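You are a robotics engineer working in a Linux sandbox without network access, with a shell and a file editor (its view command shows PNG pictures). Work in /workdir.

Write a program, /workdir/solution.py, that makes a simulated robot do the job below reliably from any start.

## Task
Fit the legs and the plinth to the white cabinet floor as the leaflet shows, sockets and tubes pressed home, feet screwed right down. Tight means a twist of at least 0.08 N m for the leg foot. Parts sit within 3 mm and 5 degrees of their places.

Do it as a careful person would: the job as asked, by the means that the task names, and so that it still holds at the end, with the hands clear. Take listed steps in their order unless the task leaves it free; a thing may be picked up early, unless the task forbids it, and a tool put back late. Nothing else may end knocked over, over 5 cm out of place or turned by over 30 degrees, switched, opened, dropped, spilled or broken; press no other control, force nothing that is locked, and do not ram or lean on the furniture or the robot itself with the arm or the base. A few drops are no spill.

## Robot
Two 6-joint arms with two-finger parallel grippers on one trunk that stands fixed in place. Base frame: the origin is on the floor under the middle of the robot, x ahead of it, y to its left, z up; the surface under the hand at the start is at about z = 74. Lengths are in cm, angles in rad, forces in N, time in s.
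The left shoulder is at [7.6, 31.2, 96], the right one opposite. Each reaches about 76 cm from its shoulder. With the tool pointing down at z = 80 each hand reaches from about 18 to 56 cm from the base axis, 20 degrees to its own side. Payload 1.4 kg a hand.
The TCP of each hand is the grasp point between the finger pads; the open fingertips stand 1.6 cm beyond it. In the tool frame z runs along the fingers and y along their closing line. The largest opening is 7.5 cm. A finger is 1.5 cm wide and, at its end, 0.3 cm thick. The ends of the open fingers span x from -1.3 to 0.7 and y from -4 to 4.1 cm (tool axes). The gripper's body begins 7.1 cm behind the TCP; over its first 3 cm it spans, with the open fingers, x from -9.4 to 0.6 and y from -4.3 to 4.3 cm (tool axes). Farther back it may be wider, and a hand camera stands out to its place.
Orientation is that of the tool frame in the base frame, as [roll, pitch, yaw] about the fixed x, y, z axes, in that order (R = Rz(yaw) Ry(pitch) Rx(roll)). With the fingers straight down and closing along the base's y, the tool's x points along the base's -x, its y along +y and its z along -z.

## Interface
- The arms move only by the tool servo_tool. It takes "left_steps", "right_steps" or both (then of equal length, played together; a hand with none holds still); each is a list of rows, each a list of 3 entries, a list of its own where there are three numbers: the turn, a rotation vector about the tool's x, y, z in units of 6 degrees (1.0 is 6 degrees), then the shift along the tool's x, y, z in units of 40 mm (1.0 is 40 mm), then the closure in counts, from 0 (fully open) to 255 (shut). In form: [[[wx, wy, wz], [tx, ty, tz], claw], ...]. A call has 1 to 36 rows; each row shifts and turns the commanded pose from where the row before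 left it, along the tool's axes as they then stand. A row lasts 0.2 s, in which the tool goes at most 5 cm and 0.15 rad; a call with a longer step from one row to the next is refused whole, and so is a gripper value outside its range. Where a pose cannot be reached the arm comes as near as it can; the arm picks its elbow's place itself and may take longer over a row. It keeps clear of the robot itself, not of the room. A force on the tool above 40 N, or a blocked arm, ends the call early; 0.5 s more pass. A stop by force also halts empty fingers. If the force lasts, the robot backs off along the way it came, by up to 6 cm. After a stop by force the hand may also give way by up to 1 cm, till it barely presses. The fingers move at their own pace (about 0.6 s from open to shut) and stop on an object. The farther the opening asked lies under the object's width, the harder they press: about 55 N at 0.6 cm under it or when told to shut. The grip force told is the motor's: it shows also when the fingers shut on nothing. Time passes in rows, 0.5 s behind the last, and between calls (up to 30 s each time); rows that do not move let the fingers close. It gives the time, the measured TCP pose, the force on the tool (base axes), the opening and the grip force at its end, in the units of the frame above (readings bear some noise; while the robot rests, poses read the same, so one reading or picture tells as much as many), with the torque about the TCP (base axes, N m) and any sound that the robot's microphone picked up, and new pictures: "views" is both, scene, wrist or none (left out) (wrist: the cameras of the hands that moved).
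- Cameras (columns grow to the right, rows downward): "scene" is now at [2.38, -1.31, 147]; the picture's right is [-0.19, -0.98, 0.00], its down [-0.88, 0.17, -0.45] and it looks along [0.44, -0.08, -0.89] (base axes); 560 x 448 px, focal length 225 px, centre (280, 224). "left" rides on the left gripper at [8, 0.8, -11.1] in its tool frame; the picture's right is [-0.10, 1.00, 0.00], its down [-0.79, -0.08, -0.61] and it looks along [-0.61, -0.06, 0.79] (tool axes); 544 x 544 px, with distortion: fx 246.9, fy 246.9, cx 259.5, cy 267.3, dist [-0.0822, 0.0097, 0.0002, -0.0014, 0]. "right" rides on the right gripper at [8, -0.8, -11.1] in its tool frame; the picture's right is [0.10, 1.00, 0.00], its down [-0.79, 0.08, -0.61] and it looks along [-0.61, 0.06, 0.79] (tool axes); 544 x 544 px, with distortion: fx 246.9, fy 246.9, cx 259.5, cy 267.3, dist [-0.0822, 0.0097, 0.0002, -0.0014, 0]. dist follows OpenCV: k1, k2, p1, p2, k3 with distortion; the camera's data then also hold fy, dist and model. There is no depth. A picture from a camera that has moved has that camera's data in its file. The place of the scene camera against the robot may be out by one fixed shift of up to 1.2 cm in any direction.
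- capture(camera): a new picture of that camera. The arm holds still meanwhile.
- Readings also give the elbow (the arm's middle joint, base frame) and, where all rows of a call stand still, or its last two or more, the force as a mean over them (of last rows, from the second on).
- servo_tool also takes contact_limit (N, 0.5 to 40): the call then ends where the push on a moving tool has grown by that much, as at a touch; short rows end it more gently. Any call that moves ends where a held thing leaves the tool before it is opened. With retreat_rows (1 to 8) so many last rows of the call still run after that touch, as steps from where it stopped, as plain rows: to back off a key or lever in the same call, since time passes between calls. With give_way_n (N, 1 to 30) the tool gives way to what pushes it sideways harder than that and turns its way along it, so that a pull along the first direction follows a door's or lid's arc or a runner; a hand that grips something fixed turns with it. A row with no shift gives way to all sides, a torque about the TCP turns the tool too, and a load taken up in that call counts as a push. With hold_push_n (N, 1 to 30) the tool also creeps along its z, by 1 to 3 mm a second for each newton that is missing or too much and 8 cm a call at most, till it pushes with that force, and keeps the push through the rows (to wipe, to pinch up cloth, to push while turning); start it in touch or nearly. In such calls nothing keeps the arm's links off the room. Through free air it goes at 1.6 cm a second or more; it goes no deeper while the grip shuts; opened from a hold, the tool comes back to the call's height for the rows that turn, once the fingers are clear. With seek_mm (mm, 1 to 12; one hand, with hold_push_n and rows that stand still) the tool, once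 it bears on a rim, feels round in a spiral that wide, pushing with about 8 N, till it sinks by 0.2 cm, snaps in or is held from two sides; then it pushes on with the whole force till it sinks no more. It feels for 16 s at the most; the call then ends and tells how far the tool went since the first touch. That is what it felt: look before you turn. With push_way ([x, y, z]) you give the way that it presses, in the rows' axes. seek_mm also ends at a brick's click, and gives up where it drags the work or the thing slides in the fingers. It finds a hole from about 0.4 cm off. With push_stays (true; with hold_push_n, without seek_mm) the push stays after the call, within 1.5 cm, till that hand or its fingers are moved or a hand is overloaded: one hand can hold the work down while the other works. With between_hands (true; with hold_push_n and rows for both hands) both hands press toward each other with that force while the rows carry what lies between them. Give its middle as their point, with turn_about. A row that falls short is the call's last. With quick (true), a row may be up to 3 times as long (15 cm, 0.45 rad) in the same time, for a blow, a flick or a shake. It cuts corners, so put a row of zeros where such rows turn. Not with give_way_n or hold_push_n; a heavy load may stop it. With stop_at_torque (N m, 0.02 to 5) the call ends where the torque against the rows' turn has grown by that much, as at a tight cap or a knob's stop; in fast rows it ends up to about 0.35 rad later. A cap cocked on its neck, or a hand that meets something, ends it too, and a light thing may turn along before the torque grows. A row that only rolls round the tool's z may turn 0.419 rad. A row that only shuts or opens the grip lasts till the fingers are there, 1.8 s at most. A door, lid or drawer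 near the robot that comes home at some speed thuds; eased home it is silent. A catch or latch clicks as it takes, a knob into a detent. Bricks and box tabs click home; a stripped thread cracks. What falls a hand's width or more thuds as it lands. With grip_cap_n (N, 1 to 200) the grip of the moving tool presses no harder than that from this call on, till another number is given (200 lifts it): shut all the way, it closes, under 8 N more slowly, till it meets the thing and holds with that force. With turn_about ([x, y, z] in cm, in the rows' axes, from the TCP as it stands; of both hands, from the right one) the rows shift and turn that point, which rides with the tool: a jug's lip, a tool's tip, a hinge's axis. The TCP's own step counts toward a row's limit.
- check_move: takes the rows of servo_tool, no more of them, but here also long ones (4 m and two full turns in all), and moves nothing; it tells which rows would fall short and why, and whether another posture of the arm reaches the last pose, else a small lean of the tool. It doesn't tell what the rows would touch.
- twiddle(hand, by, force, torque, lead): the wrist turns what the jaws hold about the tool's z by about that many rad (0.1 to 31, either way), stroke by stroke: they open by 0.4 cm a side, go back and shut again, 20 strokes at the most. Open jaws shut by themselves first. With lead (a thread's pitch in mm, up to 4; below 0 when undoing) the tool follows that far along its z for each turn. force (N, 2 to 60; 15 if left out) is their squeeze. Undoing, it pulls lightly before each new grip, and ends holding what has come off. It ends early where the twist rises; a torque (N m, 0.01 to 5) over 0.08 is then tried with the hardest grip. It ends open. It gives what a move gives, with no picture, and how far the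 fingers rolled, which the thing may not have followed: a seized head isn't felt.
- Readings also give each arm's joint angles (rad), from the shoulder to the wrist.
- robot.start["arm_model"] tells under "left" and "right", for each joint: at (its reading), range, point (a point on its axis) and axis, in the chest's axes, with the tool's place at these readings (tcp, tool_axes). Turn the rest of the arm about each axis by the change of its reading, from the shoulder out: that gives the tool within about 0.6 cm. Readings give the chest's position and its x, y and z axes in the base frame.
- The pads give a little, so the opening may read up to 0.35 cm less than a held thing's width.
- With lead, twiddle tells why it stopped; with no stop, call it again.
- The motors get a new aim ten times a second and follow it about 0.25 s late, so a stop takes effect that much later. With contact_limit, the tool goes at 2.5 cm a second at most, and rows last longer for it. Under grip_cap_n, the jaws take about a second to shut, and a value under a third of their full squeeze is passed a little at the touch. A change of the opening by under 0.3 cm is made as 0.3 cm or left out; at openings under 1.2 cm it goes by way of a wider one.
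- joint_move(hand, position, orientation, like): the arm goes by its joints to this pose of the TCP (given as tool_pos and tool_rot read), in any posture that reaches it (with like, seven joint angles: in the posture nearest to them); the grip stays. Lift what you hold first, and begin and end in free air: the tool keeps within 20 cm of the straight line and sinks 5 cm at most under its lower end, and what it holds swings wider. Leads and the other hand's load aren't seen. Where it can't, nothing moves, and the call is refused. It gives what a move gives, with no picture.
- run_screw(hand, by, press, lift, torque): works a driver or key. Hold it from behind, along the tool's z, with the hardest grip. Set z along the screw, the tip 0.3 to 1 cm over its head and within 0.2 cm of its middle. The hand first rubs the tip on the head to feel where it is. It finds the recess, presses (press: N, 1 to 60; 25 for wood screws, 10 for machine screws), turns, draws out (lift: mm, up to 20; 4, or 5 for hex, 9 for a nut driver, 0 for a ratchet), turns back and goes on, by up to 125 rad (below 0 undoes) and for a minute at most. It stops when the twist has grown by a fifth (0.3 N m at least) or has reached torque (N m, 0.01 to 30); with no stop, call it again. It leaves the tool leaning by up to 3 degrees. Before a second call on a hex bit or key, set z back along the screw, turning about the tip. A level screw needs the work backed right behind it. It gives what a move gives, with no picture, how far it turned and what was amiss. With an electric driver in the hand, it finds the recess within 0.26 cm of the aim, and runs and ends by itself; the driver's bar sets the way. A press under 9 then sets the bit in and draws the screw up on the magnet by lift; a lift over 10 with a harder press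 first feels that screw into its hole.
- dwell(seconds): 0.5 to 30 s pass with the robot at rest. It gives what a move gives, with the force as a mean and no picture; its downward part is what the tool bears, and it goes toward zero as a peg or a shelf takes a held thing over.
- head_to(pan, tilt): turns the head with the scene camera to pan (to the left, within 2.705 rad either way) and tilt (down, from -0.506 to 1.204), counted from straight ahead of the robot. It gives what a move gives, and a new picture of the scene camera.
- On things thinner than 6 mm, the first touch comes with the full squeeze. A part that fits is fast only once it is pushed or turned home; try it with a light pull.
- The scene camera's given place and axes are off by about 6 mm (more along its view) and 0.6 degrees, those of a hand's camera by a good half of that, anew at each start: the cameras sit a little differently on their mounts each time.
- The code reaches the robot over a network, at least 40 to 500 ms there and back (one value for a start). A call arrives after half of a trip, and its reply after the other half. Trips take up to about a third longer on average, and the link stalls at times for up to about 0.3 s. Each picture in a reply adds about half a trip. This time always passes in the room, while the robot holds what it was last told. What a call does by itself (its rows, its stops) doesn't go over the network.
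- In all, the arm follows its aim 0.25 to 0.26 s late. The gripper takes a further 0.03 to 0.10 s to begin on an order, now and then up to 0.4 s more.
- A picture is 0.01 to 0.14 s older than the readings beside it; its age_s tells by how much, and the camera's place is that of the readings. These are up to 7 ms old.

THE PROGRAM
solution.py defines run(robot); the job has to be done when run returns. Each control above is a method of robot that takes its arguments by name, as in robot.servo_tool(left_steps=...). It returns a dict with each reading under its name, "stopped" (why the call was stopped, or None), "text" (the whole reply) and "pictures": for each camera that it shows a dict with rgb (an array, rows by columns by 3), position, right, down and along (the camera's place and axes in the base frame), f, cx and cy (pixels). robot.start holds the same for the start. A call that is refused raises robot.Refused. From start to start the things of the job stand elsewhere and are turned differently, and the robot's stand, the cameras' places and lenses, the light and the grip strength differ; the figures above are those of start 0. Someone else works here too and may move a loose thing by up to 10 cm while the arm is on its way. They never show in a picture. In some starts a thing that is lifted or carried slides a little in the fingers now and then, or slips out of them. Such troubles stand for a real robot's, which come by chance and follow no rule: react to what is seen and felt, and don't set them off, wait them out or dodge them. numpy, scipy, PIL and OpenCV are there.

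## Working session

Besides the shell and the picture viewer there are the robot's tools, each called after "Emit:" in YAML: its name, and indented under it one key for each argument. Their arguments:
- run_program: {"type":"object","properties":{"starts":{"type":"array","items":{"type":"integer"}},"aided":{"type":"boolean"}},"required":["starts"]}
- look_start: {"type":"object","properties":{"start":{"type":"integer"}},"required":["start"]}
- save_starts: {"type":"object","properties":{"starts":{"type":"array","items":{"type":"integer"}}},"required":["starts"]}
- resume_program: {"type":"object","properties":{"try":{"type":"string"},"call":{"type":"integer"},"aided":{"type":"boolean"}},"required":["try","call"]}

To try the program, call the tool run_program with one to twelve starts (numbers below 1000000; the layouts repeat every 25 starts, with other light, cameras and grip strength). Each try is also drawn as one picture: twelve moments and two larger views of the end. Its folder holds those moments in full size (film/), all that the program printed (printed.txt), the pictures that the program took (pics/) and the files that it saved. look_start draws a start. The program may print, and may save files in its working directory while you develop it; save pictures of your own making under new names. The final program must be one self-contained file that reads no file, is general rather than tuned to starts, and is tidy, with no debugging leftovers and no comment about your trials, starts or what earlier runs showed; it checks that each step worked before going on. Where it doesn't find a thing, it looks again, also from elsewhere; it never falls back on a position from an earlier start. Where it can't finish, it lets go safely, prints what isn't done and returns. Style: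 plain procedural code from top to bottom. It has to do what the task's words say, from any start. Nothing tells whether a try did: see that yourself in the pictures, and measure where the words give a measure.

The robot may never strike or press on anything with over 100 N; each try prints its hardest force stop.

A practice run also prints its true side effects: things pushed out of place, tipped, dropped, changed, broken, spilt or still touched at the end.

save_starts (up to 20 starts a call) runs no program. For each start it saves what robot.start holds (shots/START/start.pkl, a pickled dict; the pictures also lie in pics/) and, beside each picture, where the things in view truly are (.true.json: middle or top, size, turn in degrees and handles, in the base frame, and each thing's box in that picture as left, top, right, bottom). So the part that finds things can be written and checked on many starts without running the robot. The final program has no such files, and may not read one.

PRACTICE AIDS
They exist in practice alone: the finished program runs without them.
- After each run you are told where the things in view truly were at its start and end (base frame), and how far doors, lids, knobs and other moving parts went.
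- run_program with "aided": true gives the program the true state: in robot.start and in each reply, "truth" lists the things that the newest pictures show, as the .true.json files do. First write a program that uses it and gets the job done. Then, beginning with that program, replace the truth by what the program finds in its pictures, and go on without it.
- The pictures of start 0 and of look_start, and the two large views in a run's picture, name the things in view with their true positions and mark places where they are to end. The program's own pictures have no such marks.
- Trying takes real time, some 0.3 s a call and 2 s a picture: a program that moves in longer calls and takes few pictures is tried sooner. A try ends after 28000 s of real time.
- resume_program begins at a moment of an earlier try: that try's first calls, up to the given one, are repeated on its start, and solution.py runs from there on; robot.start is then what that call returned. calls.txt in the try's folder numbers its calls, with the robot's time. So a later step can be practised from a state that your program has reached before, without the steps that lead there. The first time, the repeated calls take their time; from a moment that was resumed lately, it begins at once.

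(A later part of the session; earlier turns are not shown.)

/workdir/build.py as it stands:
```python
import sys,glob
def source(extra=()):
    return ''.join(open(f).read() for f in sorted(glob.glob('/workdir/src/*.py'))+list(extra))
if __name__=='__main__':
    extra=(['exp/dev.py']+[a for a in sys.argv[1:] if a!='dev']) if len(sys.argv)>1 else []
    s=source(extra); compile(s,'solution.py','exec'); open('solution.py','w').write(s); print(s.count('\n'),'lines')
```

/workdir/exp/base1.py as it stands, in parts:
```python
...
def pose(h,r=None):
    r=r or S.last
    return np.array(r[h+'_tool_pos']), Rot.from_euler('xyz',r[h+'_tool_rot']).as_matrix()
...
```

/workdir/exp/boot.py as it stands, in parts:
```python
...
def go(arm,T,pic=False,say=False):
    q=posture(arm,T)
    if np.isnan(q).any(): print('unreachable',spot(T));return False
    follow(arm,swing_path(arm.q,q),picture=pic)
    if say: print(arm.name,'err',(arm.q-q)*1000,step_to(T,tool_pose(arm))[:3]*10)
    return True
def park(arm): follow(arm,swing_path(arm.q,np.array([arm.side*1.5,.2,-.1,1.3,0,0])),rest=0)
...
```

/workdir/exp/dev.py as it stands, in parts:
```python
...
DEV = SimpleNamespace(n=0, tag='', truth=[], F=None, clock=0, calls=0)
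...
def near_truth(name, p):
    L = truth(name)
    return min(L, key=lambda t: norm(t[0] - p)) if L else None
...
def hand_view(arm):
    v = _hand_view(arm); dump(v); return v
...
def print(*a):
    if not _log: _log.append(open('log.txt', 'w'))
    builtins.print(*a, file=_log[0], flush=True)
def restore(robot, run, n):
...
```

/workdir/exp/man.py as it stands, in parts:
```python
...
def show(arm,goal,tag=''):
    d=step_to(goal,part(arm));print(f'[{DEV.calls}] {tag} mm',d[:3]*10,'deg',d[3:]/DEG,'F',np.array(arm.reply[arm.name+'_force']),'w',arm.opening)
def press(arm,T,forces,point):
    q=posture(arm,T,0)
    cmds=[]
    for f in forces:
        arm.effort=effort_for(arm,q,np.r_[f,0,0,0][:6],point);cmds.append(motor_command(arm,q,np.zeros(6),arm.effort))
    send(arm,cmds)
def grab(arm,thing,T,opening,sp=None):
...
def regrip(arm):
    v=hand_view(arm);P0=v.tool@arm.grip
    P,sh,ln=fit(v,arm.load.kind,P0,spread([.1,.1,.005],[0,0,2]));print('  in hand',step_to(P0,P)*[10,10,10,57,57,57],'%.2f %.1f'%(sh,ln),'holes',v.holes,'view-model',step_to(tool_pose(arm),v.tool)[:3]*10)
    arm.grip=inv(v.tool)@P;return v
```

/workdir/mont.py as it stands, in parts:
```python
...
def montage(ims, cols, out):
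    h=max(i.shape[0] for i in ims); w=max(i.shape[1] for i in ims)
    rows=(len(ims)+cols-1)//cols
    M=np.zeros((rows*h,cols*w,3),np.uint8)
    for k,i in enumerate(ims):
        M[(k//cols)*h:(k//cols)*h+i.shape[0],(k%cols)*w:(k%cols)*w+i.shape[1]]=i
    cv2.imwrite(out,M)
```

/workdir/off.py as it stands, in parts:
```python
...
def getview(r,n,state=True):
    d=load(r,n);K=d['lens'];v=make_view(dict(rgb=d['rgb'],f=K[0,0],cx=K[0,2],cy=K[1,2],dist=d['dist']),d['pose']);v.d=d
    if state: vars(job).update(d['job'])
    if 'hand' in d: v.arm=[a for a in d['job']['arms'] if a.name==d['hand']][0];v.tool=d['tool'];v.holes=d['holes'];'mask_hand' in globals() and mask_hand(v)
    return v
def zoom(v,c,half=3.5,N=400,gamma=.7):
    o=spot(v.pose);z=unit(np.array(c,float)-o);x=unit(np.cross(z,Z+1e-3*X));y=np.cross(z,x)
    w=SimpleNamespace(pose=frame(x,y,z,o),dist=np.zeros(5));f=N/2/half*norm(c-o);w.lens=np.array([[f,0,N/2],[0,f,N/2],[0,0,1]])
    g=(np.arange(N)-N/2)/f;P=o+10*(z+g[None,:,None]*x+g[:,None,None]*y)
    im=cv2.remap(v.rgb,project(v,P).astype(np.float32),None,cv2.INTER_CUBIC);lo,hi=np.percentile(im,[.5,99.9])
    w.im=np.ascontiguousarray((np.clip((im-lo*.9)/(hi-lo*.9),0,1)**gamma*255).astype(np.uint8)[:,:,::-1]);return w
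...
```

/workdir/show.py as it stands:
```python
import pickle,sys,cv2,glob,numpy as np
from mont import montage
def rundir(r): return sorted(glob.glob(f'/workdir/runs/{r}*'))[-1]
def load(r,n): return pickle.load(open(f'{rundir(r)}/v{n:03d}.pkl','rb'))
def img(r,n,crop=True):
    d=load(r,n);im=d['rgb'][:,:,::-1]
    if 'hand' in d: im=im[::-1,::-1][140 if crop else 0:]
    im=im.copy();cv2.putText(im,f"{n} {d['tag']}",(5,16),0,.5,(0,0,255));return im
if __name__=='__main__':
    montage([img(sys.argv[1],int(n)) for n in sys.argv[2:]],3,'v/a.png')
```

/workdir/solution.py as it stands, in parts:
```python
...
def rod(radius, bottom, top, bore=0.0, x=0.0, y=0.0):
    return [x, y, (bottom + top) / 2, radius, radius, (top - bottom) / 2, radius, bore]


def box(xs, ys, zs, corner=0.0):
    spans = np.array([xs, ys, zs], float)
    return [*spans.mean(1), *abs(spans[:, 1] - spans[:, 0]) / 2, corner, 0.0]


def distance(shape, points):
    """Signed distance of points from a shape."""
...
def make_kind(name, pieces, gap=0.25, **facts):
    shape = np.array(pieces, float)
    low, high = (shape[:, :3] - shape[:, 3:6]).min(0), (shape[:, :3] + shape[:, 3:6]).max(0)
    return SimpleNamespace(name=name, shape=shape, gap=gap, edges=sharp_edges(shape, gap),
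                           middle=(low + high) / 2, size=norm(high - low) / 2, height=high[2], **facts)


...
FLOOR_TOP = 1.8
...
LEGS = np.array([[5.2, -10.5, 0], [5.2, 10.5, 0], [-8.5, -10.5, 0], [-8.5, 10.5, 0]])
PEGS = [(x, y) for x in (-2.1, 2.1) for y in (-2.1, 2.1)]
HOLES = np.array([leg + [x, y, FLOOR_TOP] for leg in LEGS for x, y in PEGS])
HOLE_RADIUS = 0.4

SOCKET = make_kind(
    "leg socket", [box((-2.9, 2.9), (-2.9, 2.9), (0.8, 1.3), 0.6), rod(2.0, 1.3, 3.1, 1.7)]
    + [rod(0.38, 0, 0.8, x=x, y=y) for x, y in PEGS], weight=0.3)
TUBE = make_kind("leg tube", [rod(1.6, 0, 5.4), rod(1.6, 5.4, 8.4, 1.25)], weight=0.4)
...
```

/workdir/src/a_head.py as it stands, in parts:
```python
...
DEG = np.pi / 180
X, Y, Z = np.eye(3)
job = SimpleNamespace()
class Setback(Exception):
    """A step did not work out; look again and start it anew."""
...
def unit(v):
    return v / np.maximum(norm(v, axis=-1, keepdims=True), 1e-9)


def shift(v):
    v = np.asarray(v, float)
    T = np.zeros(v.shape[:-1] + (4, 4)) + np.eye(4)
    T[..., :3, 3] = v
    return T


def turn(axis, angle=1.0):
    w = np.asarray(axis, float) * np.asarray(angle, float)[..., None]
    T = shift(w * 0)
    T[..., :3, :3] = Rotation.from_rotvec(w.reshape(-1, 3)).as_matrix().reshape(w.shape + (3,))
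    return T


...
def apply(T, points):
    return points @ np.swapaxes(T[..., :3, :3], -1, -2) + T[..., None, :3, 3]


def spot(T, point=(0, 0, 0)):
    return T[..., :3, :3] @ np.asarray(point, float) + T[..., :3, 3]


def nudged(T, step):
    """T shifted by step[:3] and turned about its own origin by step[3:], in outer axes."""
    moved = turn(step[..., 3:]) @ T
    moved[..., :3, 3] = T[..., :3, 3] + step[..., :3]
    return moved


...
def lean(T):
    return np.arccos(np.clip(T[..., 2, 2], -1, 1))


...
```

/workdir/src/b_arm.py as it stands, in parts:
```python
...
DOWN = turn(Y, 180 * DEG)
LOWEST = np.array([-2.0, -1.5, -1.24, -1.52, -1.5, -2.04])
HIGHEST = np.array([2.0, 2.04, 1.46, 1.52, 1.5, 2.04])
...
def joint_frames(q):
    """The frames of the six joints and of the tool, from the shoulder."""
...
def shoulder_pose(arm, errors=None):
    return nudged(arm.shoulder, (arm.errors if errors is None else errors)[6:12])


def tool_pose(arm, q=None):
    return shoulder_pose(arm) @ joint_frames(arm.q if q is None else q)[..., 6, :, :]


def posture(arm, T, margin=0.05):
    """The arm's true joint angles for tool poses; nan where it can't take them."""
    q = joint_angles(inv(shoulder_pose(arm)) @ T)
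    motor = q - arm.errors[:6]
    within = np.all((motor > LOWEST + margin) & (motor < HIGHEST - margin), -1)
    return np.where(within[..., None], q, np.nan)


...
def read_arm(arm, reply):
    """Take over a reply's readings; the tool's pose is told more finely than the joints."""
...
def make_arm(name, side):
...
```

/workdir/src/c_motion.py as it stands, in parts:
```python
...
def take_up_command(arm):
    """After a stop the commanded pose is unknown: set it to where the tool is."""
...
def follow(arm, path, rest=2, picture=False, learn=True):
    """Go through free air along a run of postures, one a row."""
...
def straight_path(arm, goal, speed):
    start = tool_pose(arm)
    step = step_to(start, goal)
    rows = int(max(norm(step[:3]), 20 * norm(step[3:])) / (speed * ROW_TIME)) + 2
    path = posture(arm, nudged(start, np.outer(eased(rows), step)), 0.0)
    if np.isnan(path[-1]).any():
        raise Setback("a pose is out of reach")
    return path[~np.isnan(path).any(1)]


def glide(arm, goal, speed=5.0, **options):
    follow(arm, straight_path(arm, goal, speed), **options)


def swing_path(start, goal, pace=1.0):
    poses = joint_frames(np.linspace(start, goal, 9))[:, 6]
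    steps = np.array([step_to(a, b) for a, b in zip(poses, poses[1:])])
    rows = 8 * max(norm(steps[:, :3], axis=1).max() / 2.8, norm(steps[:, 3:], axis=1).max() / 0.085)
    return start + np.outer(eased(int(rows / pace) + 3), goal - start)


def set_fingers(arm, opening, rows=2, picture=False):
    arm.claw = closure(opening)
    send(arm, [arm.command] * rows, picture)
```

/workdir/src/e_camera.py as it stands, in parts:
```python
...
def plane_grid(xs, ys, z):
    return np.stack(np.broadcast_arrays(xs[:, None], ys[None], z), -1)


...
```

Emit:
resume_program:
  try: "009_start10"
  call: 23
  aided: true

```text
start 10: the program ran to its end; ended at 148 s after 25 calls; force stops 0; side effects: unit socket2 is still touched; picture: runs/010_start10/film.png
truly, at the start (base frame, cm): plinth clip middle [44.0, -47.9, 75.7], turned -18.0 degrees; plinth clip middle [47.7, -33.3, 75.7], turned -8.0 degrees; plinth board middle [39.0, -40.6, 78.9], turned -180.0 degrees; leg socket middle [31.0, 22.8, 75.6], turned -96.0 degrees; leg tube middle [54.5, 25.9, 75.6], turned -113.0 degrees; leg foot middle [28.1, -49.6, 75.7], turned -59.0 degrees; leg socket middle [31.8, 37.1, 75.6], turned -142.0 degrees; leg tube middle [47.8, 24.5, 78.2], turned -80.0 degrees; leg foot middle [62.9, -16.0, 75.7], turned 160.0 degrees; leg socket middle [39.7, 23.7, 75.6], turned -67.0 degrees; leg tube middle [63.2, 41.0, 75.6], turned 159.0 degrees; leg foot middle [50.6, -24.9, 75.7], turned 115.0 degrees; leg socket middle [48.0, 37.4, 75.6], turned 138.0 degrees; leg tube middle [54.2, 51.8, 75.6], turned -155.0 degrees; leg foot middle [21.4, -10.7, 75.7], turned -75.0 degrees; cabinet floor middle [39.5, 1.0, 74.9], turned -90.0 degrees
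truly, at the end (base frame, cm): plinth clip middle [44.0, -47.9, 75.7], turned -18.0 degrees; plinth clip middle [47.7, -33.3, 75.7], turned -8.0 degrees; plinth board middle [39.0, -40.6, 78.9], turned -180.0 degrees; leg socket middle [31.0, 22.8, 75.6], turned -96.0 degrees; leg tube middle [54.5, 25.9, 75.6], turned -113.0 degrees; leg foot middle [28.1, -49.6, 75.7], turned -59.0 degrees; leg socket middle [31.8, 37.1, 75.6], turned -142.0 degrees; leg tube middle [47.8, 24.5, 78.2], turned -80.0 degrees; leg foot middle [62.9, -16.0, 75.7], turned 160.0 degrees; leg socket middle [44.7, 11.5, 76.5], turned -90.0 degrees; leg tube middle [63.2, 41.0, 75.6], turned 159.0 degrees; leg foot middle [50.6, -24.9, 75.7], turned 115.0 degrees; leg socket middle [48.0, 37.4, 75.6], turned 138.0 degrees; leg foot middle [21.4, -10.7, 75.7], turned -75.0 degrees; cabinet floor middle [39.5, 1.0, 74.9], turned -90.0 degrees; leaflet middle [74.6, 12.2, 87.3], turned -97.0 degrees
```

```bash
cd /workdir && cat $(ls -d runs/*|tail -1)/log.txt
```

```text
[25] 0 0 land mm [1.16 0.69 7.69] deg [-0.11 -0.19  0.37] F [0.9 0.4 3.8] w 3.98
[26]        5N mm [1.44 0.54 7.11] deg [-0.18 -0.32  0.36] F [-1.2  0.5  4.5] w 3.98
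(array([ 5.2, 10.5,  3.2]), -90.0, 1)
[29] 0 0 land mm [0.95 0.48 7.52] deg [-0.03 -0.07  0.14] F [ 2.3 -0.9  4.6] w 3.98
[30]        5N mm [1.42 0.14 8.04] deg [-0.1  -0.18  0.25] F [ 2.6 -0.9  5.6] w 3.98
(array([ 5.2, 10.5,  3.3]), -90.0, 0)
[33] 0.05 0 land mm [ 0.7  -0.18  7.84] deg [-0.01 -0.04  0.03] F [1.  0.4 2.3] w 3.98
[34]        5N mm [ 1.23 -0.49  7.02] deg [-0.13 -0.32  0.33] F [ 3.1 -1.4  4.6] w 3.98
(array([ 5.2, 10.5,  3.2]), -90.0, 0)
[37] 0.1 0 land mm [0.74 0.04 6.59] deg [-0.02  0.07  0.38] F [ 3.6 -0.1  4.1] w 3.98
[38]        5N mm [ 1.47 -0.01  7.1 ] deg [-0.03 -0.13  0.38] F [ 2.2 -1.3  4.2] w 3.98
(array([ 5.2, 10.5,  3.2]), -90.0, 0)
[41] 0.05 -0.05 land mm [0.86 0.01 7.45] deg [-0.03 -0.12 -0.04] F [-2.1  1.5  5.3] w 3.98
[42]        5N mm [ 1.53 -0.36  7.06] deg [-0.14 -0.36  0.21] F [0.7 0.  4.9] w 3.98
(array([ 5.2, 10.5,  3.2]), -90.0, 1)
[45] 0.05 0.05 land mm [ 1.03 -0.23  7.54] deg [-0.06 -0.12 -0.05] F [-0.9  1.   5.9] w 3.98
[46]        5N mm [ 1.59 -0.66  7.62] deg [-0.16 -0.25  0.12] F [ 2.2 -0.1  4.4] w 3.98
(array([ 5.2, 10.5,  3.3]), -90.0, 0)
      [48] heard: snap
.75]
right_tool_rot: [3.138, 0.236, 1.665]
right_force: [-0.5, -0.6, -0.7]
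right_mean force: [0.0, 1.13, -1.65]
right_moment: [0.02, 0.03, -0.03]
right_gripper_width: 7.5
right_grip_force: 0.1
right_joint angles: [-1.511, 0.218, 0.0, 1.459, 1.229, 1.559, -0.035]
right_elbow: [6.49, -37.7, 121.8]
left joints allow a turn about the tool's z of: [2.618, -1.571]
the left tool went since the first touch: [-0.03, -0.01, -0.57]
chest position: [-0.02, 0.0, 96.01]
chest axes: [[1.0, 0.0, 0.0001], [0.0, 1.0, 0.0], [-0.0001, 0.0, 1.0]]
head pan, tilt: [-0.197, 1.014]
heard: snap
stopped in row 3 (left hand): it sank and bears again, or is held from two sides; the commanded pose is now the measured one stopped in row 3 (left hand): it sank and bears again, or is held from two sides; the commanded pose is now the measured one
[48] seek mm [ 1.65 -0.27 -0.52] deg [-0.13 -1.39  0.32] F [-0.4 -0.6  0.4] w 3.98
(array([ 5.2, 10.5,  2.5]), -90.0, 1)
```

```bash
cd /workdir
cat > exp/e9.py <<'E'
def run(robot):
    L,R=restore(robot,'009',12)
    goal=shift(LEGS[1]+1.0*Z)
    T=lambda d: shift(d)@goal@inv(L.grip)
    o=np.array([-.1,.2,0])
    glide(L,T(o+3*Z),rest=0);glide(L,T(o+.7*Z),2.5);show(L,goal,'land')
    r=job.robot.servo_tool(left_steps=[[[0,0,0],[0,0,0],255]]*3,hold_push_n=12,seek_mm=5,push_way=(tool_pose(L)[:3,:3].T@-Z).tolist(),views='wrist')
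    print(r['stopped'],DEV.clock);read_arm(L,r);show(L,goal,'seek');hand_view(L);print(near_truth('socket',LEGS[1]))
    take_up_command(L);show(L,goal,'sync')
    if 'snap' not in r['text']:
        o=np.array([.1,0,0]);glide(L,T(o+3*Z),rest=0);glide(L,T(o+.7*Z),2.5);show(L,goal,'land')
        for f in (4,8,12,16,20,25):
            press(L,T(o+.3*Z),[[0,0,-f]]*2,spot(L.grip));show(L,goal,f'{f} N')
        press(L,T(o),[[0,0,-f] for f in (10,0,0)],spot(L.grip))
    L.load=None;set_fingers(L,6,3);glide(L,shift(12*Z)@tool_pose(L),picture=True);hand_view(L)
    th=SimpleNamespace(kind=TUBE,pose=shift([47.8-39.5,23.5,0]),sure=False)
    grab(L,th,th.pose@shift(7*Z)@turn(Z,-15*DEG)@turn(Y,-35*DEG)@DOWN,6.0)
    goal=shift(LEGS[1]+2.3*Z)
    go(L,T(8*Z));glide(L,T(4.5*Z),picture=True);regrip(L);show(L,goal,'hover');print(near_truth('tube',LEGS[1]))
    for dx,dy in [(0,0),(.15,0),(.3,0),(-.15,0),(-.3,0),(0,.15),(0,.3),(0,-.15),(0,0)]:
        o=np.array([dx,dy,0])
        glide(L,T(o+4.5*Z),rest=0)
        glide(L,T(o+1.8*Z),2.5);show(L,goal,f'{dx} {dy} land')
        press(L,T(o+1.2*Z),[[0,0,-2],[0,0,-4],[0,0,-4]],spot(L.grip));show(L,goal,'       4N')
    for f in (8,12,16,20,25):
        press(L,T(o+.3*Z),[[0,0,-f]]*2,spot(L.grip));show(L,goal,f'{f} N')
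    press(L,T(o),[[0,0,-f] for f in (10,0,0)],spot(L.grip));regrip(L)
    L.load=None;set_fingers(L,6,3);glide(L,shift(8*Z)@tool_pose(L),picture=True);hand_view(L);print(near_truth('tube',LEGS[1]))
    park(L);hand_view(L)
E
python3 build.py exp/boot.py exp/man.py exp/e9.py
```

```text
812 lines
```

Emit:
resume_program:
  try: "009_start10"
  call: 23
  aided: true

```text
start 10: the program ran to its end; ended at 217 s after 60 calls; force stops 0; side effects: none; picture: runs/011_start10/film.png
truly, at the start (base frame, cm): plinth clip middle [44.0, -47.9, 75.7], turned -18.0 degrees; plinth clip middle [47.7, -33.3, 75.7], turned -8.0 degrees; plinth board middle [39.0, -40.6, 78.9], turned -180.0 degrees; leg socket middle [31.0, 22.8, 75.6], turned -96.0 degrees; leg tube middle [54.5, 25.9, 75.6], turned -113.0 degrees; leg foot middle [28.1, -49.6, 75.7], turned -59.0 degrees; leg socket middle [31.8, 37.1, 75.6], turned -142.0 degrees; leg tube middle [47.8, 24.5, 78.2], turned -80.0 degrees; leg foot middle [62.9, -16.0, 75.7], turned 160.0 degrees; leg socket middle [39.7, 23.7, 75.6], turned -67.0 degrees; leg tube middle [63.2, 41.0, 75.6], turned 159.0 degrees; leg foot middle [50.6, -24.9, 75.7], turned 115.0 degrees; leg socket middle [48.0, 37.4, 75.6], turned 138.0 degrees; leg tube middle [54.2, 51.8, 75.6], turned -155.0 degrees; leg foot middle [21.4, -10.7, 75.7], turned -75.0 degrees; cabinet floor middle [39.5, 1.0, 74.9], turned -90.0 degrees
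truly, at the end (base frame, cm): plinth clip middle [44.0, -47.9, 75.7], turned -18.0 degrees; plinth clip middle [47.7, -33.3, 75.7], turned -8.0 degrees; plinth board middle [39.0, -40.6, 78.9], turned -180.0 degrees; leg socket middle [31.0, 22.8, 75.6], turned -96.0 degrees; leg tube middle [54.5, 25.9, 75.6], turned -113.0 degrees; leg foot middle [28.1, -49.6, 75.7], turned -59.0 degrees; leg socket middle [31.8, 37.1, 75.6], turned -142.0 degrees; leg tube middle [44.6, 11.4, 81.3], turned -83.0 degrees; leg foot middle [62.9, -16.0, 75.7], turned 160.0 degrees; leg socket middle [44.6, 11.5, 77.3], turned -90.0 degrees; leg tube middle [63.2, 41.0, 75.6], turned 159.0 degrees; leg foot middle [50.6, -24.9, 75.7], turned 115.0 degrees; leg socket middle [48.0, 37.4, 75.6], turned 138.0 degrees; leg tube middle [54.2, 51.8, 75.6], turned -155.0 degrees; leg foot middle [21.4, -10.7, 75.7], turned -75.0 degrees; white swatch middle [27.0, -91.0, 74.9], turned -86.0 degrees
```

```bash
cd /workdir && cat $(ls -d runs/*|tail -1)/log.txt
```

```text
[25] land mm [-0.41  2.95  7.74] deg [-0.05 -0.09  0.15] F [1.5 0.7 4.9] w 3.98
stopped in row 3 (left hand): it sank and bears again, or is held from two sides; the commanded pose is now the measured one 116.2
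[26] seek mm [2.47 0.91 0.74] deg [-0.33 -0.47  0.72] F [ 0.5 -0.3  0.8] w 3.98
(array([ 5.2, 10.5,  2.6]), -90.0, 1)
[27] sync mm [2.49 0.9  0.85] deg [-0.33 -0.48  0.72] F [-1.5  0.7  0.3] w 3.98
[29] land mm [0.98 0.13 9.55] deg [-0.02 -0.08  0.51] F [ 7.  -2.2 -1.6] w 3.98
[30] 4 N mm [ 1.27 -0.05  9.76] deg [-0.05 -0.12  0.53] F [ 0.1 -0.6  6.5] w 3.98
[31] 8 N mm [ 1.59 -0.19 10.  ] deg [-0.09 -0.2   0.5 ] F [ 1.7 -1.1 10.5] w 3.98
[32] 12 N mm [ 1.54 -0.11 10.04] deg [-0.07 -0.22  0.52] F [-0.2 -0.1 13.3] w 3.98
[33] 16 N mm [ 1.76 -0.05  8.93] deg [-0.1  -0.37  0.52] F [ 0.6 -0.3 17.4] w 3.98
[34] 20 N mm [2.05 0.18 8.99] deg [-0.03 -0.45  0.53] F [-1.1  0.3 20.8] w 3.98
[35] 25 N mm [2.16 0.29 8.4 ] deg [ 0.03 -0.4   0.51] F [-2.6  0.6 26.7] w 3.98
      [37] heard: snap
fit [ 0.43 -0.47 -0.61  0.    0.   -0.  ] 0.5692175971811386 30.76901974409045
at grasp [ 2.52 -0.48  2.39  0.2  -0.32 -0.05]
width 3.08 57.8 [ 2.53 -0.48  2.3   0.2  -0.33 -0.05]
fit [ 1.08 -0.36  0.07  0.    0.    0.  ] 0.5951072470826227 22.42842634753225
  in hand [ 0.71 -0.02  0.   -0.   -0.   -0.11] 0.77 22.1 holes 0 view-model [0. 0. 0.]
  in hand [-0.4   0.13  0.01 -0.    0.    0.03] 0.76 22.4 holes 0 view-model [-0.  0.  0.]
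[45] hover mm [-0.51 -0.15 44.27] deg [-0.   -0.1  -0.02] F [ 0.1 -2.   4.1] w 3.08
(array([ 5. , 10.5, 11. ]), -80.0, 0)
[47] 0 0 land mm [ 1.79 -0.52 18.85] deg [-0.09 -0.19  0.06] F [-0.3 -0.8  3.2] w 3.08
[48]        4N mm [ 1.71 -0.38 17.26] deg [-0.18 -0.42  0.05] F [ 1.3 -0.9  4.3] w 3.08
[50] 0.15 0 land mm [ 2.99 -0.83 24.27] deg [-0.08 -0.23 -0.09] F [-1.3 -0.3  8.4] w 3.08
[51]        4N mm [ 4.09 -1.24 24.35] deg [-0.19 -0.53 -0.12] F [-0.6  0.1 10.2] w 3.08
[53] 0.3 0 land mm [ 8.84 -1.25 24.78] deg [-0.51 -1.25 -0.05] F [-1.2 -0.7  7.8] w 3.06
[54]        4N mm [ 9.82 -1.74 25.45] deg [-0.6  -1.4  -0.02] F [-1.  -0.4  9. ] w 3.06
[56] -0.15 0 land mm [ 0.7  -0.41 14.88] deg [-0.11 -0.25  0.1 ] F [ 1.5 -0.5  3.4] w 3.06
[57]        4N mm [ 1.34 -0.63 14.84] deg [-0.21 -0.5   0.08] F [ 4.3 -1.1  2.9] w 3.08
[59] -0.3 0 land mm [-1.31 -0.01 17.36] deg [-0.16 -0.33  0.05] F [-0.3  1.1  4.1] w 3.06
[60]        4N mm [-0.68 -0.26 16.35] deg [-0.18 -0.39  0.05] F [-0.9 -0.3  3.6] w 3.06
[62] 0 0.15 land mm [-1.5   1.17 17.43] deg [-0.08  0.25 -0.05] F [-0.1  0.5  3.1] w 3.06
[63]        4N mm [-0.76  0.89 16.56] deg [-0.16  0.03 -0.05] F [ 0.7 -1.   3.9] w 3.06
[65] 0 0.3 land mm [ 5.65  2.97 24.95] deg [-0.02 -0.96  0.33] F [1.8 0.  7.5] w 3.06
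[66]        4N mm [ 6.3   2.74 25.59] deg [-0.07 -1.12  0.31] F [ 2.4 -0.5  9.6] w 3.06
[68] 0 -0.15 land mm [-1.81  0.12 14.06] deg [0.19 0.41 0.04] F [-1.  -1.   3.8] w 3.06
[69]        4N mm [-1.19 -0.09 14.8 ] deg [0.14 0.25 0.02] F [ 1.4 -1.3  4. ] w 3.06
[71] 0 0 land mm [-1.84  0.73 15.36] deg [ 0.08  0.19 -0.04] F [1.2 0.5 4.2] w 3.06
[72]        4N mm [-1.23  0.57 14.47] deg [ 0.09  0.13 -0.07] F [-1.   1.6  3.2] w 3.06
[73] 8 N mm [-1.17  0.59 11.53] deg [ 0.13  0.2  -0.05] F [ 2.3 -0.8 12.5] w 3.04
[74] 12 N mm [ 0.39 -0.07  9.63] deg [-0.09 -0.29 -0.07] F [ 0.2 -0.9 13.6] w 3.04
[75] 16 N mm [0.09 0.15 9.35] deg [-0.05 -0.24 -0.07] F [-0.4  0.4 18.2] w 3.04
      [76] heard: snap
[76] 20 N mm [0.3  0.12 5.38] deg [-0.03 -0.23 -0.06] F [-0.6 -1.3 20.3] w 3.04
[77] 25 N mm [-0.32  0.66  1.84] deg [ 0.2   0.11 -0.12] F [-0.5 -0.4 23.7] w 3.04
  in hand [ 1.47 -0.48  0.03 -0.   -0.   -0.12] 0.41 22.0 holes 0 view-model [0. 0. 0.]
(array([ 5.1, 10.4,  7.3]), -83.0, 1)
```

```bash
cd /workdir && sed -n '34,39p' runs/011*/calls.txt; cat runs/011*/printed.txt | head; cat > zv.py <<'E'
from off import *
# zv.py RUN half n n n : zoom on the TCP
ims=[]
for n in sys.argv[3:]:
    v=getview(sys.argv[1],int(n));w=zoom(v,spot(v.tool,[0,0,2]),float(sys.argv[2]),400,.7)
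    cv2.putText(w.im,f"{n} c{v.d['call']} {v.d['tag']}",(5,16),0,.5,(0,0,255));ims.append(w.im)
montage(ims,4 if len(ims)>6 or len(ims)==4 else min(3,len(ims)),'v/a.png')
E
python3 zv.py 011 9 13 14 16 18 19 20
```

```text
34 125.1 s servo_tool
35 126.1 s servo_tool
36 127.5 s servo_tool
37 129.0 s servo_tool
38 132.8 s servo_tool
39 135.8 s servo_tool
```

View /workdir/v/a.png

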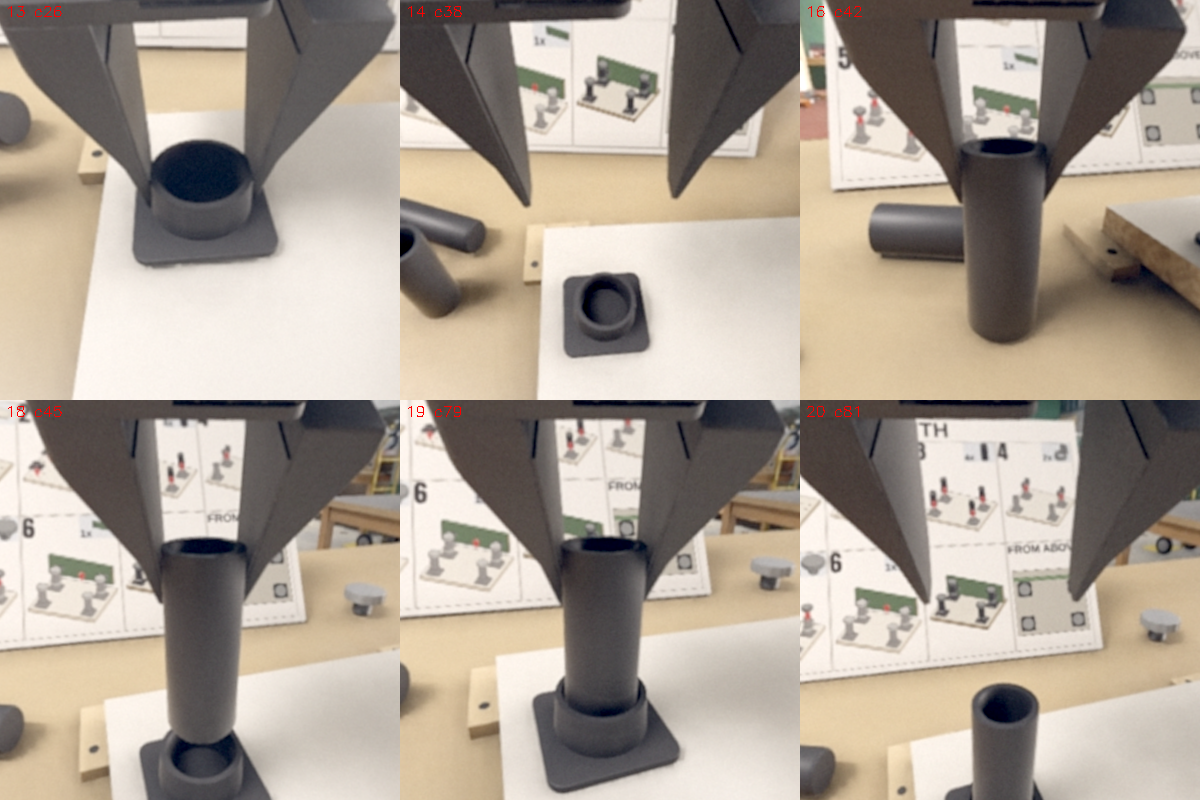

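```bash
cd /workdir
python3 - <<'E'
s=open('src/d_parts.py').read()
i=s.index('SOCKET = make_kind(')
s=s[:i]+'''

def pinches(heights, depth):
    """Tool poses that pinch a round part across its axis, from all sides and at all slants."""
    height, around, slant = (a.ravel() for a in np.meshgrid(heights, np.arange(24) * 15, np.arange(36) * 10))
    return (shift(np.outer(height, Z)) @ turn(Z, around * DEG) @ turn(Y, slant * DEG)
            @ shift([0.1 + 0.4 * depth, 0, depth - 0.85]))


def edge_grips():
    """Tool poses that take the plinth by its upper edge."""
    along, slant, height = (a.ravel() for a in np.meshgrid(np.arange(-6, 7), np.arange(-50, 51, 5), [7.5, 8.5]))
    poses = shift(np.outer(along, Y) + np.outer(height, Z) + 0.8 * X) @ turn(X, slant * DEG)
    return np.concatenate([poses @ turn(Z, side * 90 * DEG) @ DOWN for side in (-1, 1)])


# home: height of a part's underside once it is fitted; entry: how far above that it first
# meets its seat; rests: the leans at which it can lie; symmetry: like turns about its axis.
SOCKET = make_kind(
    "leg socket", [box((-2.9, 2.9), (-2.9, 2.9), (0.85, 1.3), 0.6), rod(2.0, 1.3, 3.1, 1.7)]
    + [rod(0.35, 0, 0.85, x=x, y=y) for x, y in PEGS],
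    weight=0.3, width=4.0, grasps=pinches([2.45], 0), home=0.97, entry=0.83, rests=[0], symmetry=4)
TUBE = make_kind(
    "leg tube", [rod(1.6, 0, 5.4), rod(1.6, 5.4, 8.4, 1.25)],
    weight=0.4, width=3.2, grasps=pinches([1.6, 4.2, 5.6, 7.0], 0.25), home=2.3, entry=1.75, rests=[0, 90],
    symmetry=24)
CLIP = make_kind(
    "plinth clip", [rod(2.05, 0, 1.6, 1.65), box((1.9, 3.05), (-0.9, 0.9), (0, 0.4)),
                    box((3.05, 3.35), (-1.3, 1.3), (0, 3.4))],
    weight=0.1, width=4.1, grasps=pinches([1.25], 0), home=4.05, entry=6.65, rests=[0], symmetry=1)
FOOT = make_kind(
    "leg foot", [rod(0.97, 0, 2.2), rod(2.33, 2.2, 3.4)],
    weight=0.3, width=4.7, grasps=pinches([2.8], 0.6), home=8.5, entry=2.2, rests=[0, 58], symmetry=24)
PLINTH = make_kind(
    "plinth board", [box((0, 1.6), (-15, 15), (0, 9.8))]
    + [box((-0.7, 0), (y - 2.05, y + 2.05), (3.0, 5.2)) for y in (-10.5, 10.5)], gap=0.4,
    weight=3.0, width=1.6, grasps=edge_grips(), home=1.8, entry=2.65, rests=[], symmetry=1)

TABLE = make_kind("table", [box((-22, 55), (-65, 65), (-4, 0))], gap=2)
FLOOR = make_kind(
    "cabinet floor", [box((-13, 13), (-15, 15), (-1, FLOOR_TOP))]
    + [box((9 * x, 15 * x), (11 * y, 17 * y), (-1, 1.2)) for x in (-1, 1) for y in (-1, 1)], gap=2)
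BLOCK = make_kind("block", [box((-15, -1), (-35.5, -21.5), (0, 3))], gap=0.5)
RACK = make_kind("rack", [box((x - 0.75, x + 0.75), (y - 0.75, y + 0.75), (0, 2.5))
                          for x in (-6.5, 5.5) for y in (-40, -43.9)])
LEAFLET = make_kind("leaflet", [box((0, 1), (-21.5, 21.5), (0, 32))], gap=1)
TRUNK = make_kind("robot's trunk", [box((-20, 17), (-43, 43), (86, 90.5))], gap=4)


def make_thing(kind, pose, sure=True):
    return SimpleNamespace(kind=kind, pose=pose, sure=sure, fitted=False)


def resting(kind, tilt):
    """The pose of a part that lies at this lean on a top, with its middle over the origin."""
    T = turn(Y, tilt * DEG) @ shift(-kind.middle)
    return shift(-Z * apply(T, kind.edges[:, :3])[:, 2].min()) @ T


def middle(thing):
    return spot(thing.pose, thing.kind.middle)


'''
s=s.replace("HOLE_RADIUS = 0.4\n\n\n\n","HOLE_RADIUS = 0.4\n\n\n")
open('src/d_parts.py','w').write(s)
E
cat > src/h_plan.py <<'E'
# ---------------------------------------------------------------- keeping clear

FINGER_BALLS = np.array([[x, r, z, r] for z, r, back, count in [
    (1.45, 0.15, -0.7, 3), (0.7, 0.22, -1.35, 3), (-0.2, 0.3, -2.1, 4), (-1.3, 0.45, -2.9, 4),
    (-2.6, 0.7, -3.8, 4), (-4.2, 1.0, -5.4, 4), (-5.8, 1.3, -8.2, 5)] for x in np.linspace(back, 0.6 - r, count)])
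BODY_BALLS = np.array([[x, y, -7.6, 2.0] for x in np.linspace(-8, -0.8, 4) for y in np.linspace(-3.3, 3.3, 4)]
                      + [[-4.4, 0, z, 3.7] for z in (-11, -14, -17)]
                      + [[8.5, 0.8, -11.8, 2.6], [8.5, -0.8, -11.8, 2.6], [5, 0, -13, 2], [2, 0, -13, 2]])
ARM_BALLS = [(3, [7.4, 0, 4]), (3, [7.4, 0, 7]), (3, [0, 0, 0]), (3, [2, 0, 5]), (2, [17, 0, 6]), (2, [9, 0, 6])]


def gaps_to(things, points, radii):
    """The least distance of each set of balls from each thing, counted up to 4 cm."""
    gaps = np.full((len(things),) + points.shape[:-1], 4.0)
    for gap, thing in zip(gaps, things):
        near = norm(points - middle(thing), axis=-1) - radii < thing.kind.size + 4
        local = apply(inv(thing.pose), points[near])
        gap[near] = distance(thing.kind.shape, local) - np.broadcast_to(radii, near.shape)[near]
    return np.minimum(gaps.min(-1), 4.0)


def arm_gaps(arm, q, opening, things, loaded=False):
    frames = shoulder_pose(arm) @ joint_frames(q)
    finger = FINGER_BALLS + [0, opening / 2, 0, 0]
    balls = np.vstack([finger, finger * [1, -1, 1, 1], BODY_BALLS])
    if loaded:
        points = arm.load.kind.edges[::5, :3]
        balls = np.vstack([balls, np.c_[apply(arm.grip, points), np.full(len(points), 0.1)]])
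    links = [spot(frames[:, joint], point)[:, None] for joint, point in ARM_BALLS]
    points = np.concatenate([apply(frames[:, 6], balls[:, :3])] + links, 1)
    return gaps_to(things, points, np.r_[balls[:, 3], np.full(len(links), 3.7)])


def raised(arm, q, height, back):
    """The posture with the tool lifted to a height and drawn back toward the shoulder."""
    T = tool_pose(arm, q)
    inward = unit((spot(arm.shoulder) - spot(T)) * [1, 1, 0])
    steps = [np.r_[inward * more + Z * max(height - T[2, 3], 0), np.cross(Z, inward) * slant * DEG]
             for slant in (0, 15, 30) for more in back + np.arange(0, 12, 2)]
    postures = np.vstack([posture(arm, nudged(T, np.array(steps))), q])
    return postures[~np.isnan(postures[:, 0])][0]


def route(arm, goal):
    """Postures, row by row, that take the arm and its load to the goal clear of everything."""
    best = (-0.5, None)
    opening = max(arm.opening, 7.5 * (1 - arm.claw / 255))
    for height, back in [(0, 0), (10, 0), (14, 0), (18, 0), (22, 0), (14, 6), (22, 8), (28, 4), (28, 14)]:
        stops = [arm.q, raised(arm, arm.q, height, back), raised(arm, goal, height, back), goal]
        path = np.vstack([swing_path(a, b) for a, b in zip(stops, stops[1:]) if abs(a - b).max() > 1e-3] + [goal])
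        gaps = arm_gaps(arm, path, opening, job.things + job.bench, bool(arm.load))
        places = spot(tool_pose(arm, path))
        wanted = np.minimum(*(gaps[:, [end]] + 0.2 * norm(places - places[end], axis=1) for end in (0, -1)))
        spare = np.min(gaps - np.minimum(wanted - 0.2, 2.0))
        if spare >= 0:
            return path
        best = max(best, (spare, path), key=lambda entry: entry[0])
    if best[1] is None:
        raise Setback("there is no clear way for the arm")
    return best[1]


def rest_posture(arm):
    return np.array([0.8 * arm.side, 0.2, -0.2, 1.3, 0, 0])


def park(arm):
    if abs(arm.q - rest_posture(arm)).max() > 0.15:
        follow(arm, route(arm, rest_posture(arm)), rest=0)


def travel(arm, goal, **options):
    """Take the tool to a pose, with the other arm out of the way."""
    q = posture(arm, goal, 0.01)
    if np.isnan(q).any():
        raise Setback("a pose is out of reach")
    for other in job.arms:
        if other is not arm:
            park(other)
    follow(arm, route(arm, q), **options)


# ---------------------------------------------------------------- choosing grasps

HOVER = 4.0
MOVE_COST = 4.0


def strain(arm, T, rise):
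    """How awkward tool poses are that are come to from above; infinite where out of reach."""
    cost = (lean(T @ DOWN) / (45 * DEG)) ** 2 + (T[..., 2, 1] / 0.2) ** 2
    for lift in (0, rise):
        q = posture(arm, shift(np.multiply.outer(lift, Z)) @ T) - arm.errors[:6]
        spare = np.minimum(q - LOWEST, HIGHEST - q)
        cost = cost + 0.7 * np.sum(np.maximum(1 - spare / [0.3, 0.3, 0.5, 0.2, 0.3, 0.3], 0) ** 2, -1)
    return np.nan_to_num(cost, nan=np.inf)


def crowding(arm, T, opening, things):
    """How near the open hand comes to things at these poses; infinite where it touches."""
    gaps = arm_gaps(arm, posture(arm, T, 0), opening, things)
    return np.where(gaps.min(0) > 0.08, 3 * np.sum(np.maximum(1 - gaps, 0) ** 2, 0), np.inf)


def reach_costs(kind, places, rise):
    """The strain of every grasp at every place, by place, arm and grasp."""
    costs = np.full((len(places), 2, len(kind.grasps)), np.inf)
    upward = np.einsum("pa,gab->pgb", places[:, 2, :3], kind.grasps[:, :3, :3])
    p, g = np.nonzero((upward[..., 2] < -0.45) & (abs(upward[..., 1]) < 0.3))
    for a, arm in enumerate(job.arms):
        costs[p, a, g] = strain(arm, places[p] @ kind.grasps[g], rise)
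    return costs


def way_stations(thing):
    """Poses in which a part may be put down on the way, to be taken anew."""
    others = [other for other in job.things if other is not thing]
    spots = np.array([[x, 0, FLOOR_TOP] for x in (-8, -1.5, 5)])
    spots = list(spots[gaps_to(others, spots[:, None] + Z, 4.0).min(0, initial=4) > 1.5])
    grid = plane_grid(np.arange(-14, 20, 2), np.arange(-56, 57, 2), 0).reshape(-1, 3)
    room = gaps_to(others + [item for item in job.bench if item.kind is not TABLE], grid[:, None] + Z, 4.5).min(0)
    for arm in job.arms:
        merit = np.where(room > 0.5, room - 0.2 * norm(grid - spot(arm.shoulder, [38, 0, -22]), axis=1), -np.inf)
        for _ in range(2):
            if merit.max() > -np.inf:
                spots.append(grid[merit.argmax()])
                merit[norm(grid - spots[-1], axis=1) < 8] = -np.inf
    rests = [resting(thing.kind, tilt) for tilt in thing.kind.rests]
    return np.array([shift(place) @ turn(Z, yaw * DEG) @ rest for place in spots for rest in rests
                     for yaw in range(0, 360, 30)]).reshape(-1, 4, 4)


def plan_carry(thing, goals):
    """The first move of the easiest way to bring a part to one of its goals, or None.

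    A part that lies on its side may be taken askew: the closing fingers swing it round.
    """
    kind = thing.kind
    twists = np.array([0, -20, 20, -40, 40] if abs(thing.pose[2, 2]) < 0.7 else [0]) * DEG
    starts = shift(middle(thing)) @ turn(Z, twists) @ shift(-middle(thing)) @ thing.pose
    stations = way_stations(thing)
    places = np.concatenate([starts, goals, stations])
    role = np.repeat(["start", "goal", "station"], [len(starts), len(goals), len(stations)])
    costs = np.concatenate([reach_costs(kind, starts, HOVER), 2 * reach_costs(kind, goals, kind.entry + 2),
                            reach_costs(kind, stations, HOVER)])
    costs[:len(starts)] += (abs(twists) / (12 * DEG))[:, None, None]
    sunk = spot(kind.grasps, [0, 0, 0.85])[:, 2] < min(kind.middle[2], 1.0) + (kind is TUBE) * 3
    costs[np.ix_(role == "goal", [0, 1], sunk)] = np.inf
    openings = np.full(len(places), kind.width + 2.0)
    openings[1:len(starts)] = 7.5
    others = [other for other in job.things if other is not thing] + job.bench
    checked = np.zeros(len(places), bool)
    while True:
        to_go = np.where(role == "goal", 0, np.inf)
        for _ in range(4):
            onward = costs + np.where(role == "start", np.inf, to_go)[:, None, None]
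            total = costs + onward.min(0) + MOVE_COST
            to_go = np.where(role == "goal", 0, total.min((1, 2)))
        way, grasps = [to_go[:len(starts)].argmin()], []
        if np.isinf(to_go[way[0]]):
            return None
        while role[way[-1]] != "goal":
            grasps.append(np.unravel_index(total[way[-1]].argmin(), total.shape[1:]))
            way.append(onward[(slice(None),) + grasps[-1]].argmin())
        if checked[way].all():
            a, g = grasps[0]
            usable = (role == "goal") | checked & (role == "station")
            return SimpleNamespace(arm=job.arms[a], pick=places[way[0]] @ kind.grasps[g], grip=inv(kind.grasps[g]),
                                   opening=openings[way[0]], cost=to_go[way[0]], moves=len(grasps),
                                   places=places[usable], to_go=to_go[usable])
        for p in (p for p in way if not checked[p]):
            checked[p] = True
            itself = make_thing(kind, thing.pose if role[p] == "start" else places[p])
            for arm, row in zip(job.arms, costs[p]):
                open_to = np.isfinite(row)
                if open_to.any():
                    row[open_to] += crowding(arm, places[p] @ kind.grasps[open_to], openings[p], others + [itself])


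E
cat >> exp/dev.py <<'E'
KINDS = {k.name: k for k in (SOCKET, TUBE, CLIP, FOOT, PLINTH)}
def true_thing(t, F):
    k = KINDS[t['name']]; c = np.array(t['centre']) - F; yaw = t['yaw']; tilt = t['tilt']
    if k is TUBE and tilt > 45: yaw += 180
    if k is CLIP: yaw += 90
    if k is PLINTH: yaw += 90
    return make_thing(k, shift(c) @ turn(Z, yaw * DEG) @ turn(Y, (tilt if tilt > 8 else 0) * DEG) @ shift(-k.middle))
def true_bench(F):
    return [make_thing(k, np.eye(4)) for k in (TABLE, FLOOR, BLOCK, RACK)] + [make_thing(TRUNK, shift(-F))]
def true_goals(kind, leg):
    if kind is PLINTH: return shift([8.6, 0, kind.home])[None]
    return shift(LEGS[leg] + kind.home * Z) @ turn(Z, np.arange(kind.symmetry) * 2 * np.pi / kind.symmetry)
E
cat > simplan.py <<'E'
import build,pickle,json,time,sys,glob,builtins
exec(build.source(['exp/dev.py']));print=builtins.print
for s in map(int,sys.argv[1:]) if sys.argv[1:] else range(25):
    th={}
    for f in glob.glob(f'shots/{s}/pics/*.true.json'):
        for t in json.load(open(f))['things']: th[(t['name'],tuple(t['centre']))]=t
    pl=[t for t in th.values() if t['name']=='plinth board'][0];F=np.array([pl['centre'][0]+.5,pl['centre'][1]+41.6,74])
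    job.robot=SimpleNamespace(start=pickle.load(open(f'shots/{s}/start.pkl','rb')));job.arms=[make_arm('left',1),make_arm('right',-1)]
    for a in job.arms: a.shoulder=shift(-F)@a.root
    job.things=[true_thing(t,F) for t in th.values() if t['name'] in KINDS];job.bench=true_bench(F)
    out=[];t0=time.time()
    for kind,n in ((SOCKET,4),(TUBE,4),(CLIP,2),(FOOT,4),(PLINTH,1)):
        out.append('|')
        for leg in range(n):
            G=true_goals(kind,leg);C=sorted([t for t in job.things if t.kind is kind and not t.fitted],key=lambda t:middle(t)[0])
            for t in C:
                p=plan_carry(t,G)
                if p: out.append(f'{p.moves}{p.arm.name[0]}{p.cost:.0f}');break
            else:
                if not C: out.append('?');continue
                out.append('X(%.0f,%.0f)'%tuple((middle(t)+F)[:2]))
            t.pose=G[0];t.fitted=True
    print(s,F[:2],' '.join(out),'%.0fs'%(time.time()-t0),flush=True)
E
python3 simplan.py
```

```text
0 [ 49.5 -14. ] | 1r11 1r8 1l11 1l6 | 2l13 1l11 2l20 1l9 | 2r12 1r8 | 1r4 1r5 1r4 1r8 | X(49,-56) 9s
1 [44.5  1. ] | 1l9 1l6 1l6 1l6 | 1l9 1l9 1l8 1l8 | 2r13 X(26,-24) | 1r5 1r6 1r9 1r4 | 1r6 7s
2 [49.5 -4. ] | 1r9 1l7 1l9 1l6 | 2l12 2l15 1l8 1l8 | 1r7 X(69,-12) | 1r4 1r6 1r4 1r4 | X(49,-46) 9s
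3 [ 44.5 -14. ] | 1r6 1r8 1l10 1l6 | 1l9 1l8 2l14 1l10 | 1r5 1r7 | 1r4 1r5 1r5 X(27,-42) | 1r4 8s
4 [44.5 -9. ] | 1r6 1l6 1l9 1l6 | 1l8 1l4 1l5 1l8 | 1r5 1r7 | 1r4 1r5 X(46,-36) ? | 1r5 6s
5 [44.5 -9. ] | 1r6 1l6 1l9 1l6 | 1l8 2l14 1l10 2l14 | 1r9 2r12 | 1r4 1r5 1r5 X(27,-41) | 1r5 10s
6 [ 44.5 -14. ] | 1r8 1r6 1r10 1l6 | 2l13 1r8 2l11 2l18 | 1r5 1r9 | 1r4 1r5 1r4 X(38,-51) | 1r4 9s
7 [ 54.5 -14. ] | 1r8 1l10 1r11 1l6 | 2l13 2l16 X(81,20) X(74,10) | X(74,-50) X(55,-69) | 1r5 1r6 1r4 1r5 | X(54,-56) 7s
8 [44.5 -4. ] | 1r6 1l6 1l7 1l6 | 1r8 2l13 2l13 1l10 | 2r13 2r13 | 2r14 1r6 1r8 X(33,-42) | 1r5 13s
9 [ 39.5 -14. ] | 1r10 1r6 1r6 1l6 | 1l9 1l4 1l9 1l4 | 1r6 2r13 | 1r7 1r13 X(35,-46) X(28,-46) | 1r4 8s
10 [39.5  1. ] | 1l8 1l6 1l6 1l6 | 1l5 2l14 1l10 2l15 | 1r7 2r10 | 1r7 1r5 1r4 1r5 | 1r4 11s
11 [49.5 -4. ] | 1r11 1l7 1l9 1l6 | 2l15 2l16 2l16 1l9 | 2r12 X(32,-29) | 1r4 1r11 1r4 X(45,-29) | X(49,-46) 10s
12 [ 39.5 -19. ] | 1r6 1l8 1r6 1l6 | 2l11 2l13 1r8 2l14 | 1r5 1r5 | 1r6 1r4 X(33,-38) ? | 1r4 9s
13 [ 39.5 -14. ] | 1r6 1l6 1l9 1l6 | 1r8 2l16 1l6 1l8 | 1r8 1r5 | 1r7 1r4 1r6 X(21,-35) | 1r4 9s
14 [ 49.5 -14. ] | 1r6 1l9 1r6 1l6 | 2l14 1l5 1l9 2l16 | 2r12 X(68,-16) | 1r4 1r5 1r6 ? | X(49,-56) 7s
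15 [44.5 -4. ] | 1r7 1l6 1l7 1l6 | 1r13 2l13 2l14 1l5 | 1r7 1l11 | 2r15 1r5 1r4 X(27,-30) | 1r5 12s
16 [ 54.5 -14. ] | 1r10 1r9 1l12 1l8 | 2l13 1l11 2l14 X(72,21) | 2r13 X(77,-39) | 1r5 1r9 1r5 X(50,-39) | X(54,-56) 8s
17 [ 49.5 -14. ] | 1r9 1r8 1r9 1l6 | 2l11 2l15 1l11 1l7 | 2r11 X(69,-44) | 1r4 1r5 1r4 1r9 | X(49,-56) 7s
18 [49.5  1. ] | 1l10 1l6 1l7 1l6 | 2l13 1l13 2l14 1l8 | 1r8 1r13 | 1r5 2r9 1r4 1r7 | X(49,-41) 9s
19 [ 54.5 -14. ] | 1r8 1l10 1l12 1l7 | 2l14 1l6 2l17 X(80,28) | 1r15 X(80,-38) | 1r5 1r6 1r4 X(51,-33) | X(54,-56) 7s
20 [49.5 -9. ] | 2l12 1l9 1r10 1l6 | 2l11 2l14 2l17 X(68,13) | 1r6 X(68,-26) | 1r6 1r5 1r4 1r6 | X(49,-51) 9s
21 [ 44.5 -14. ] | 1r10 1r6 1r8 1l6 | 2l14 2l14 2l11 2l16 | 1r7 1r6 | 1r9 1r5 1r6 X(41,-33) | 1r4 9s
22 [ 39.5 -14. ] | 1r9 1r6 1l9 1l6 | 2l11 1l8 1l11 2l15 | 1r5 1r7 | 1r5 X(40,-39) X(28,-46) ? | 1r4 7s
23 [ 44.5 -14. ] | 1r7 1r6 1l10 1l6 | 1l11 2l14 2l15 2l16 | 1r5 2r14 | 1r4 1r5 1r4 1r5 | 1r4 8s
24 [49.5 -9. ] | 1r9 1l9 1l10 1l6 | 2l11 1l11 2l13 2l15 | 1r6 X(64,-57) | 1r4 1r5 1r9 1r4 | X(49,-51) 7s
```

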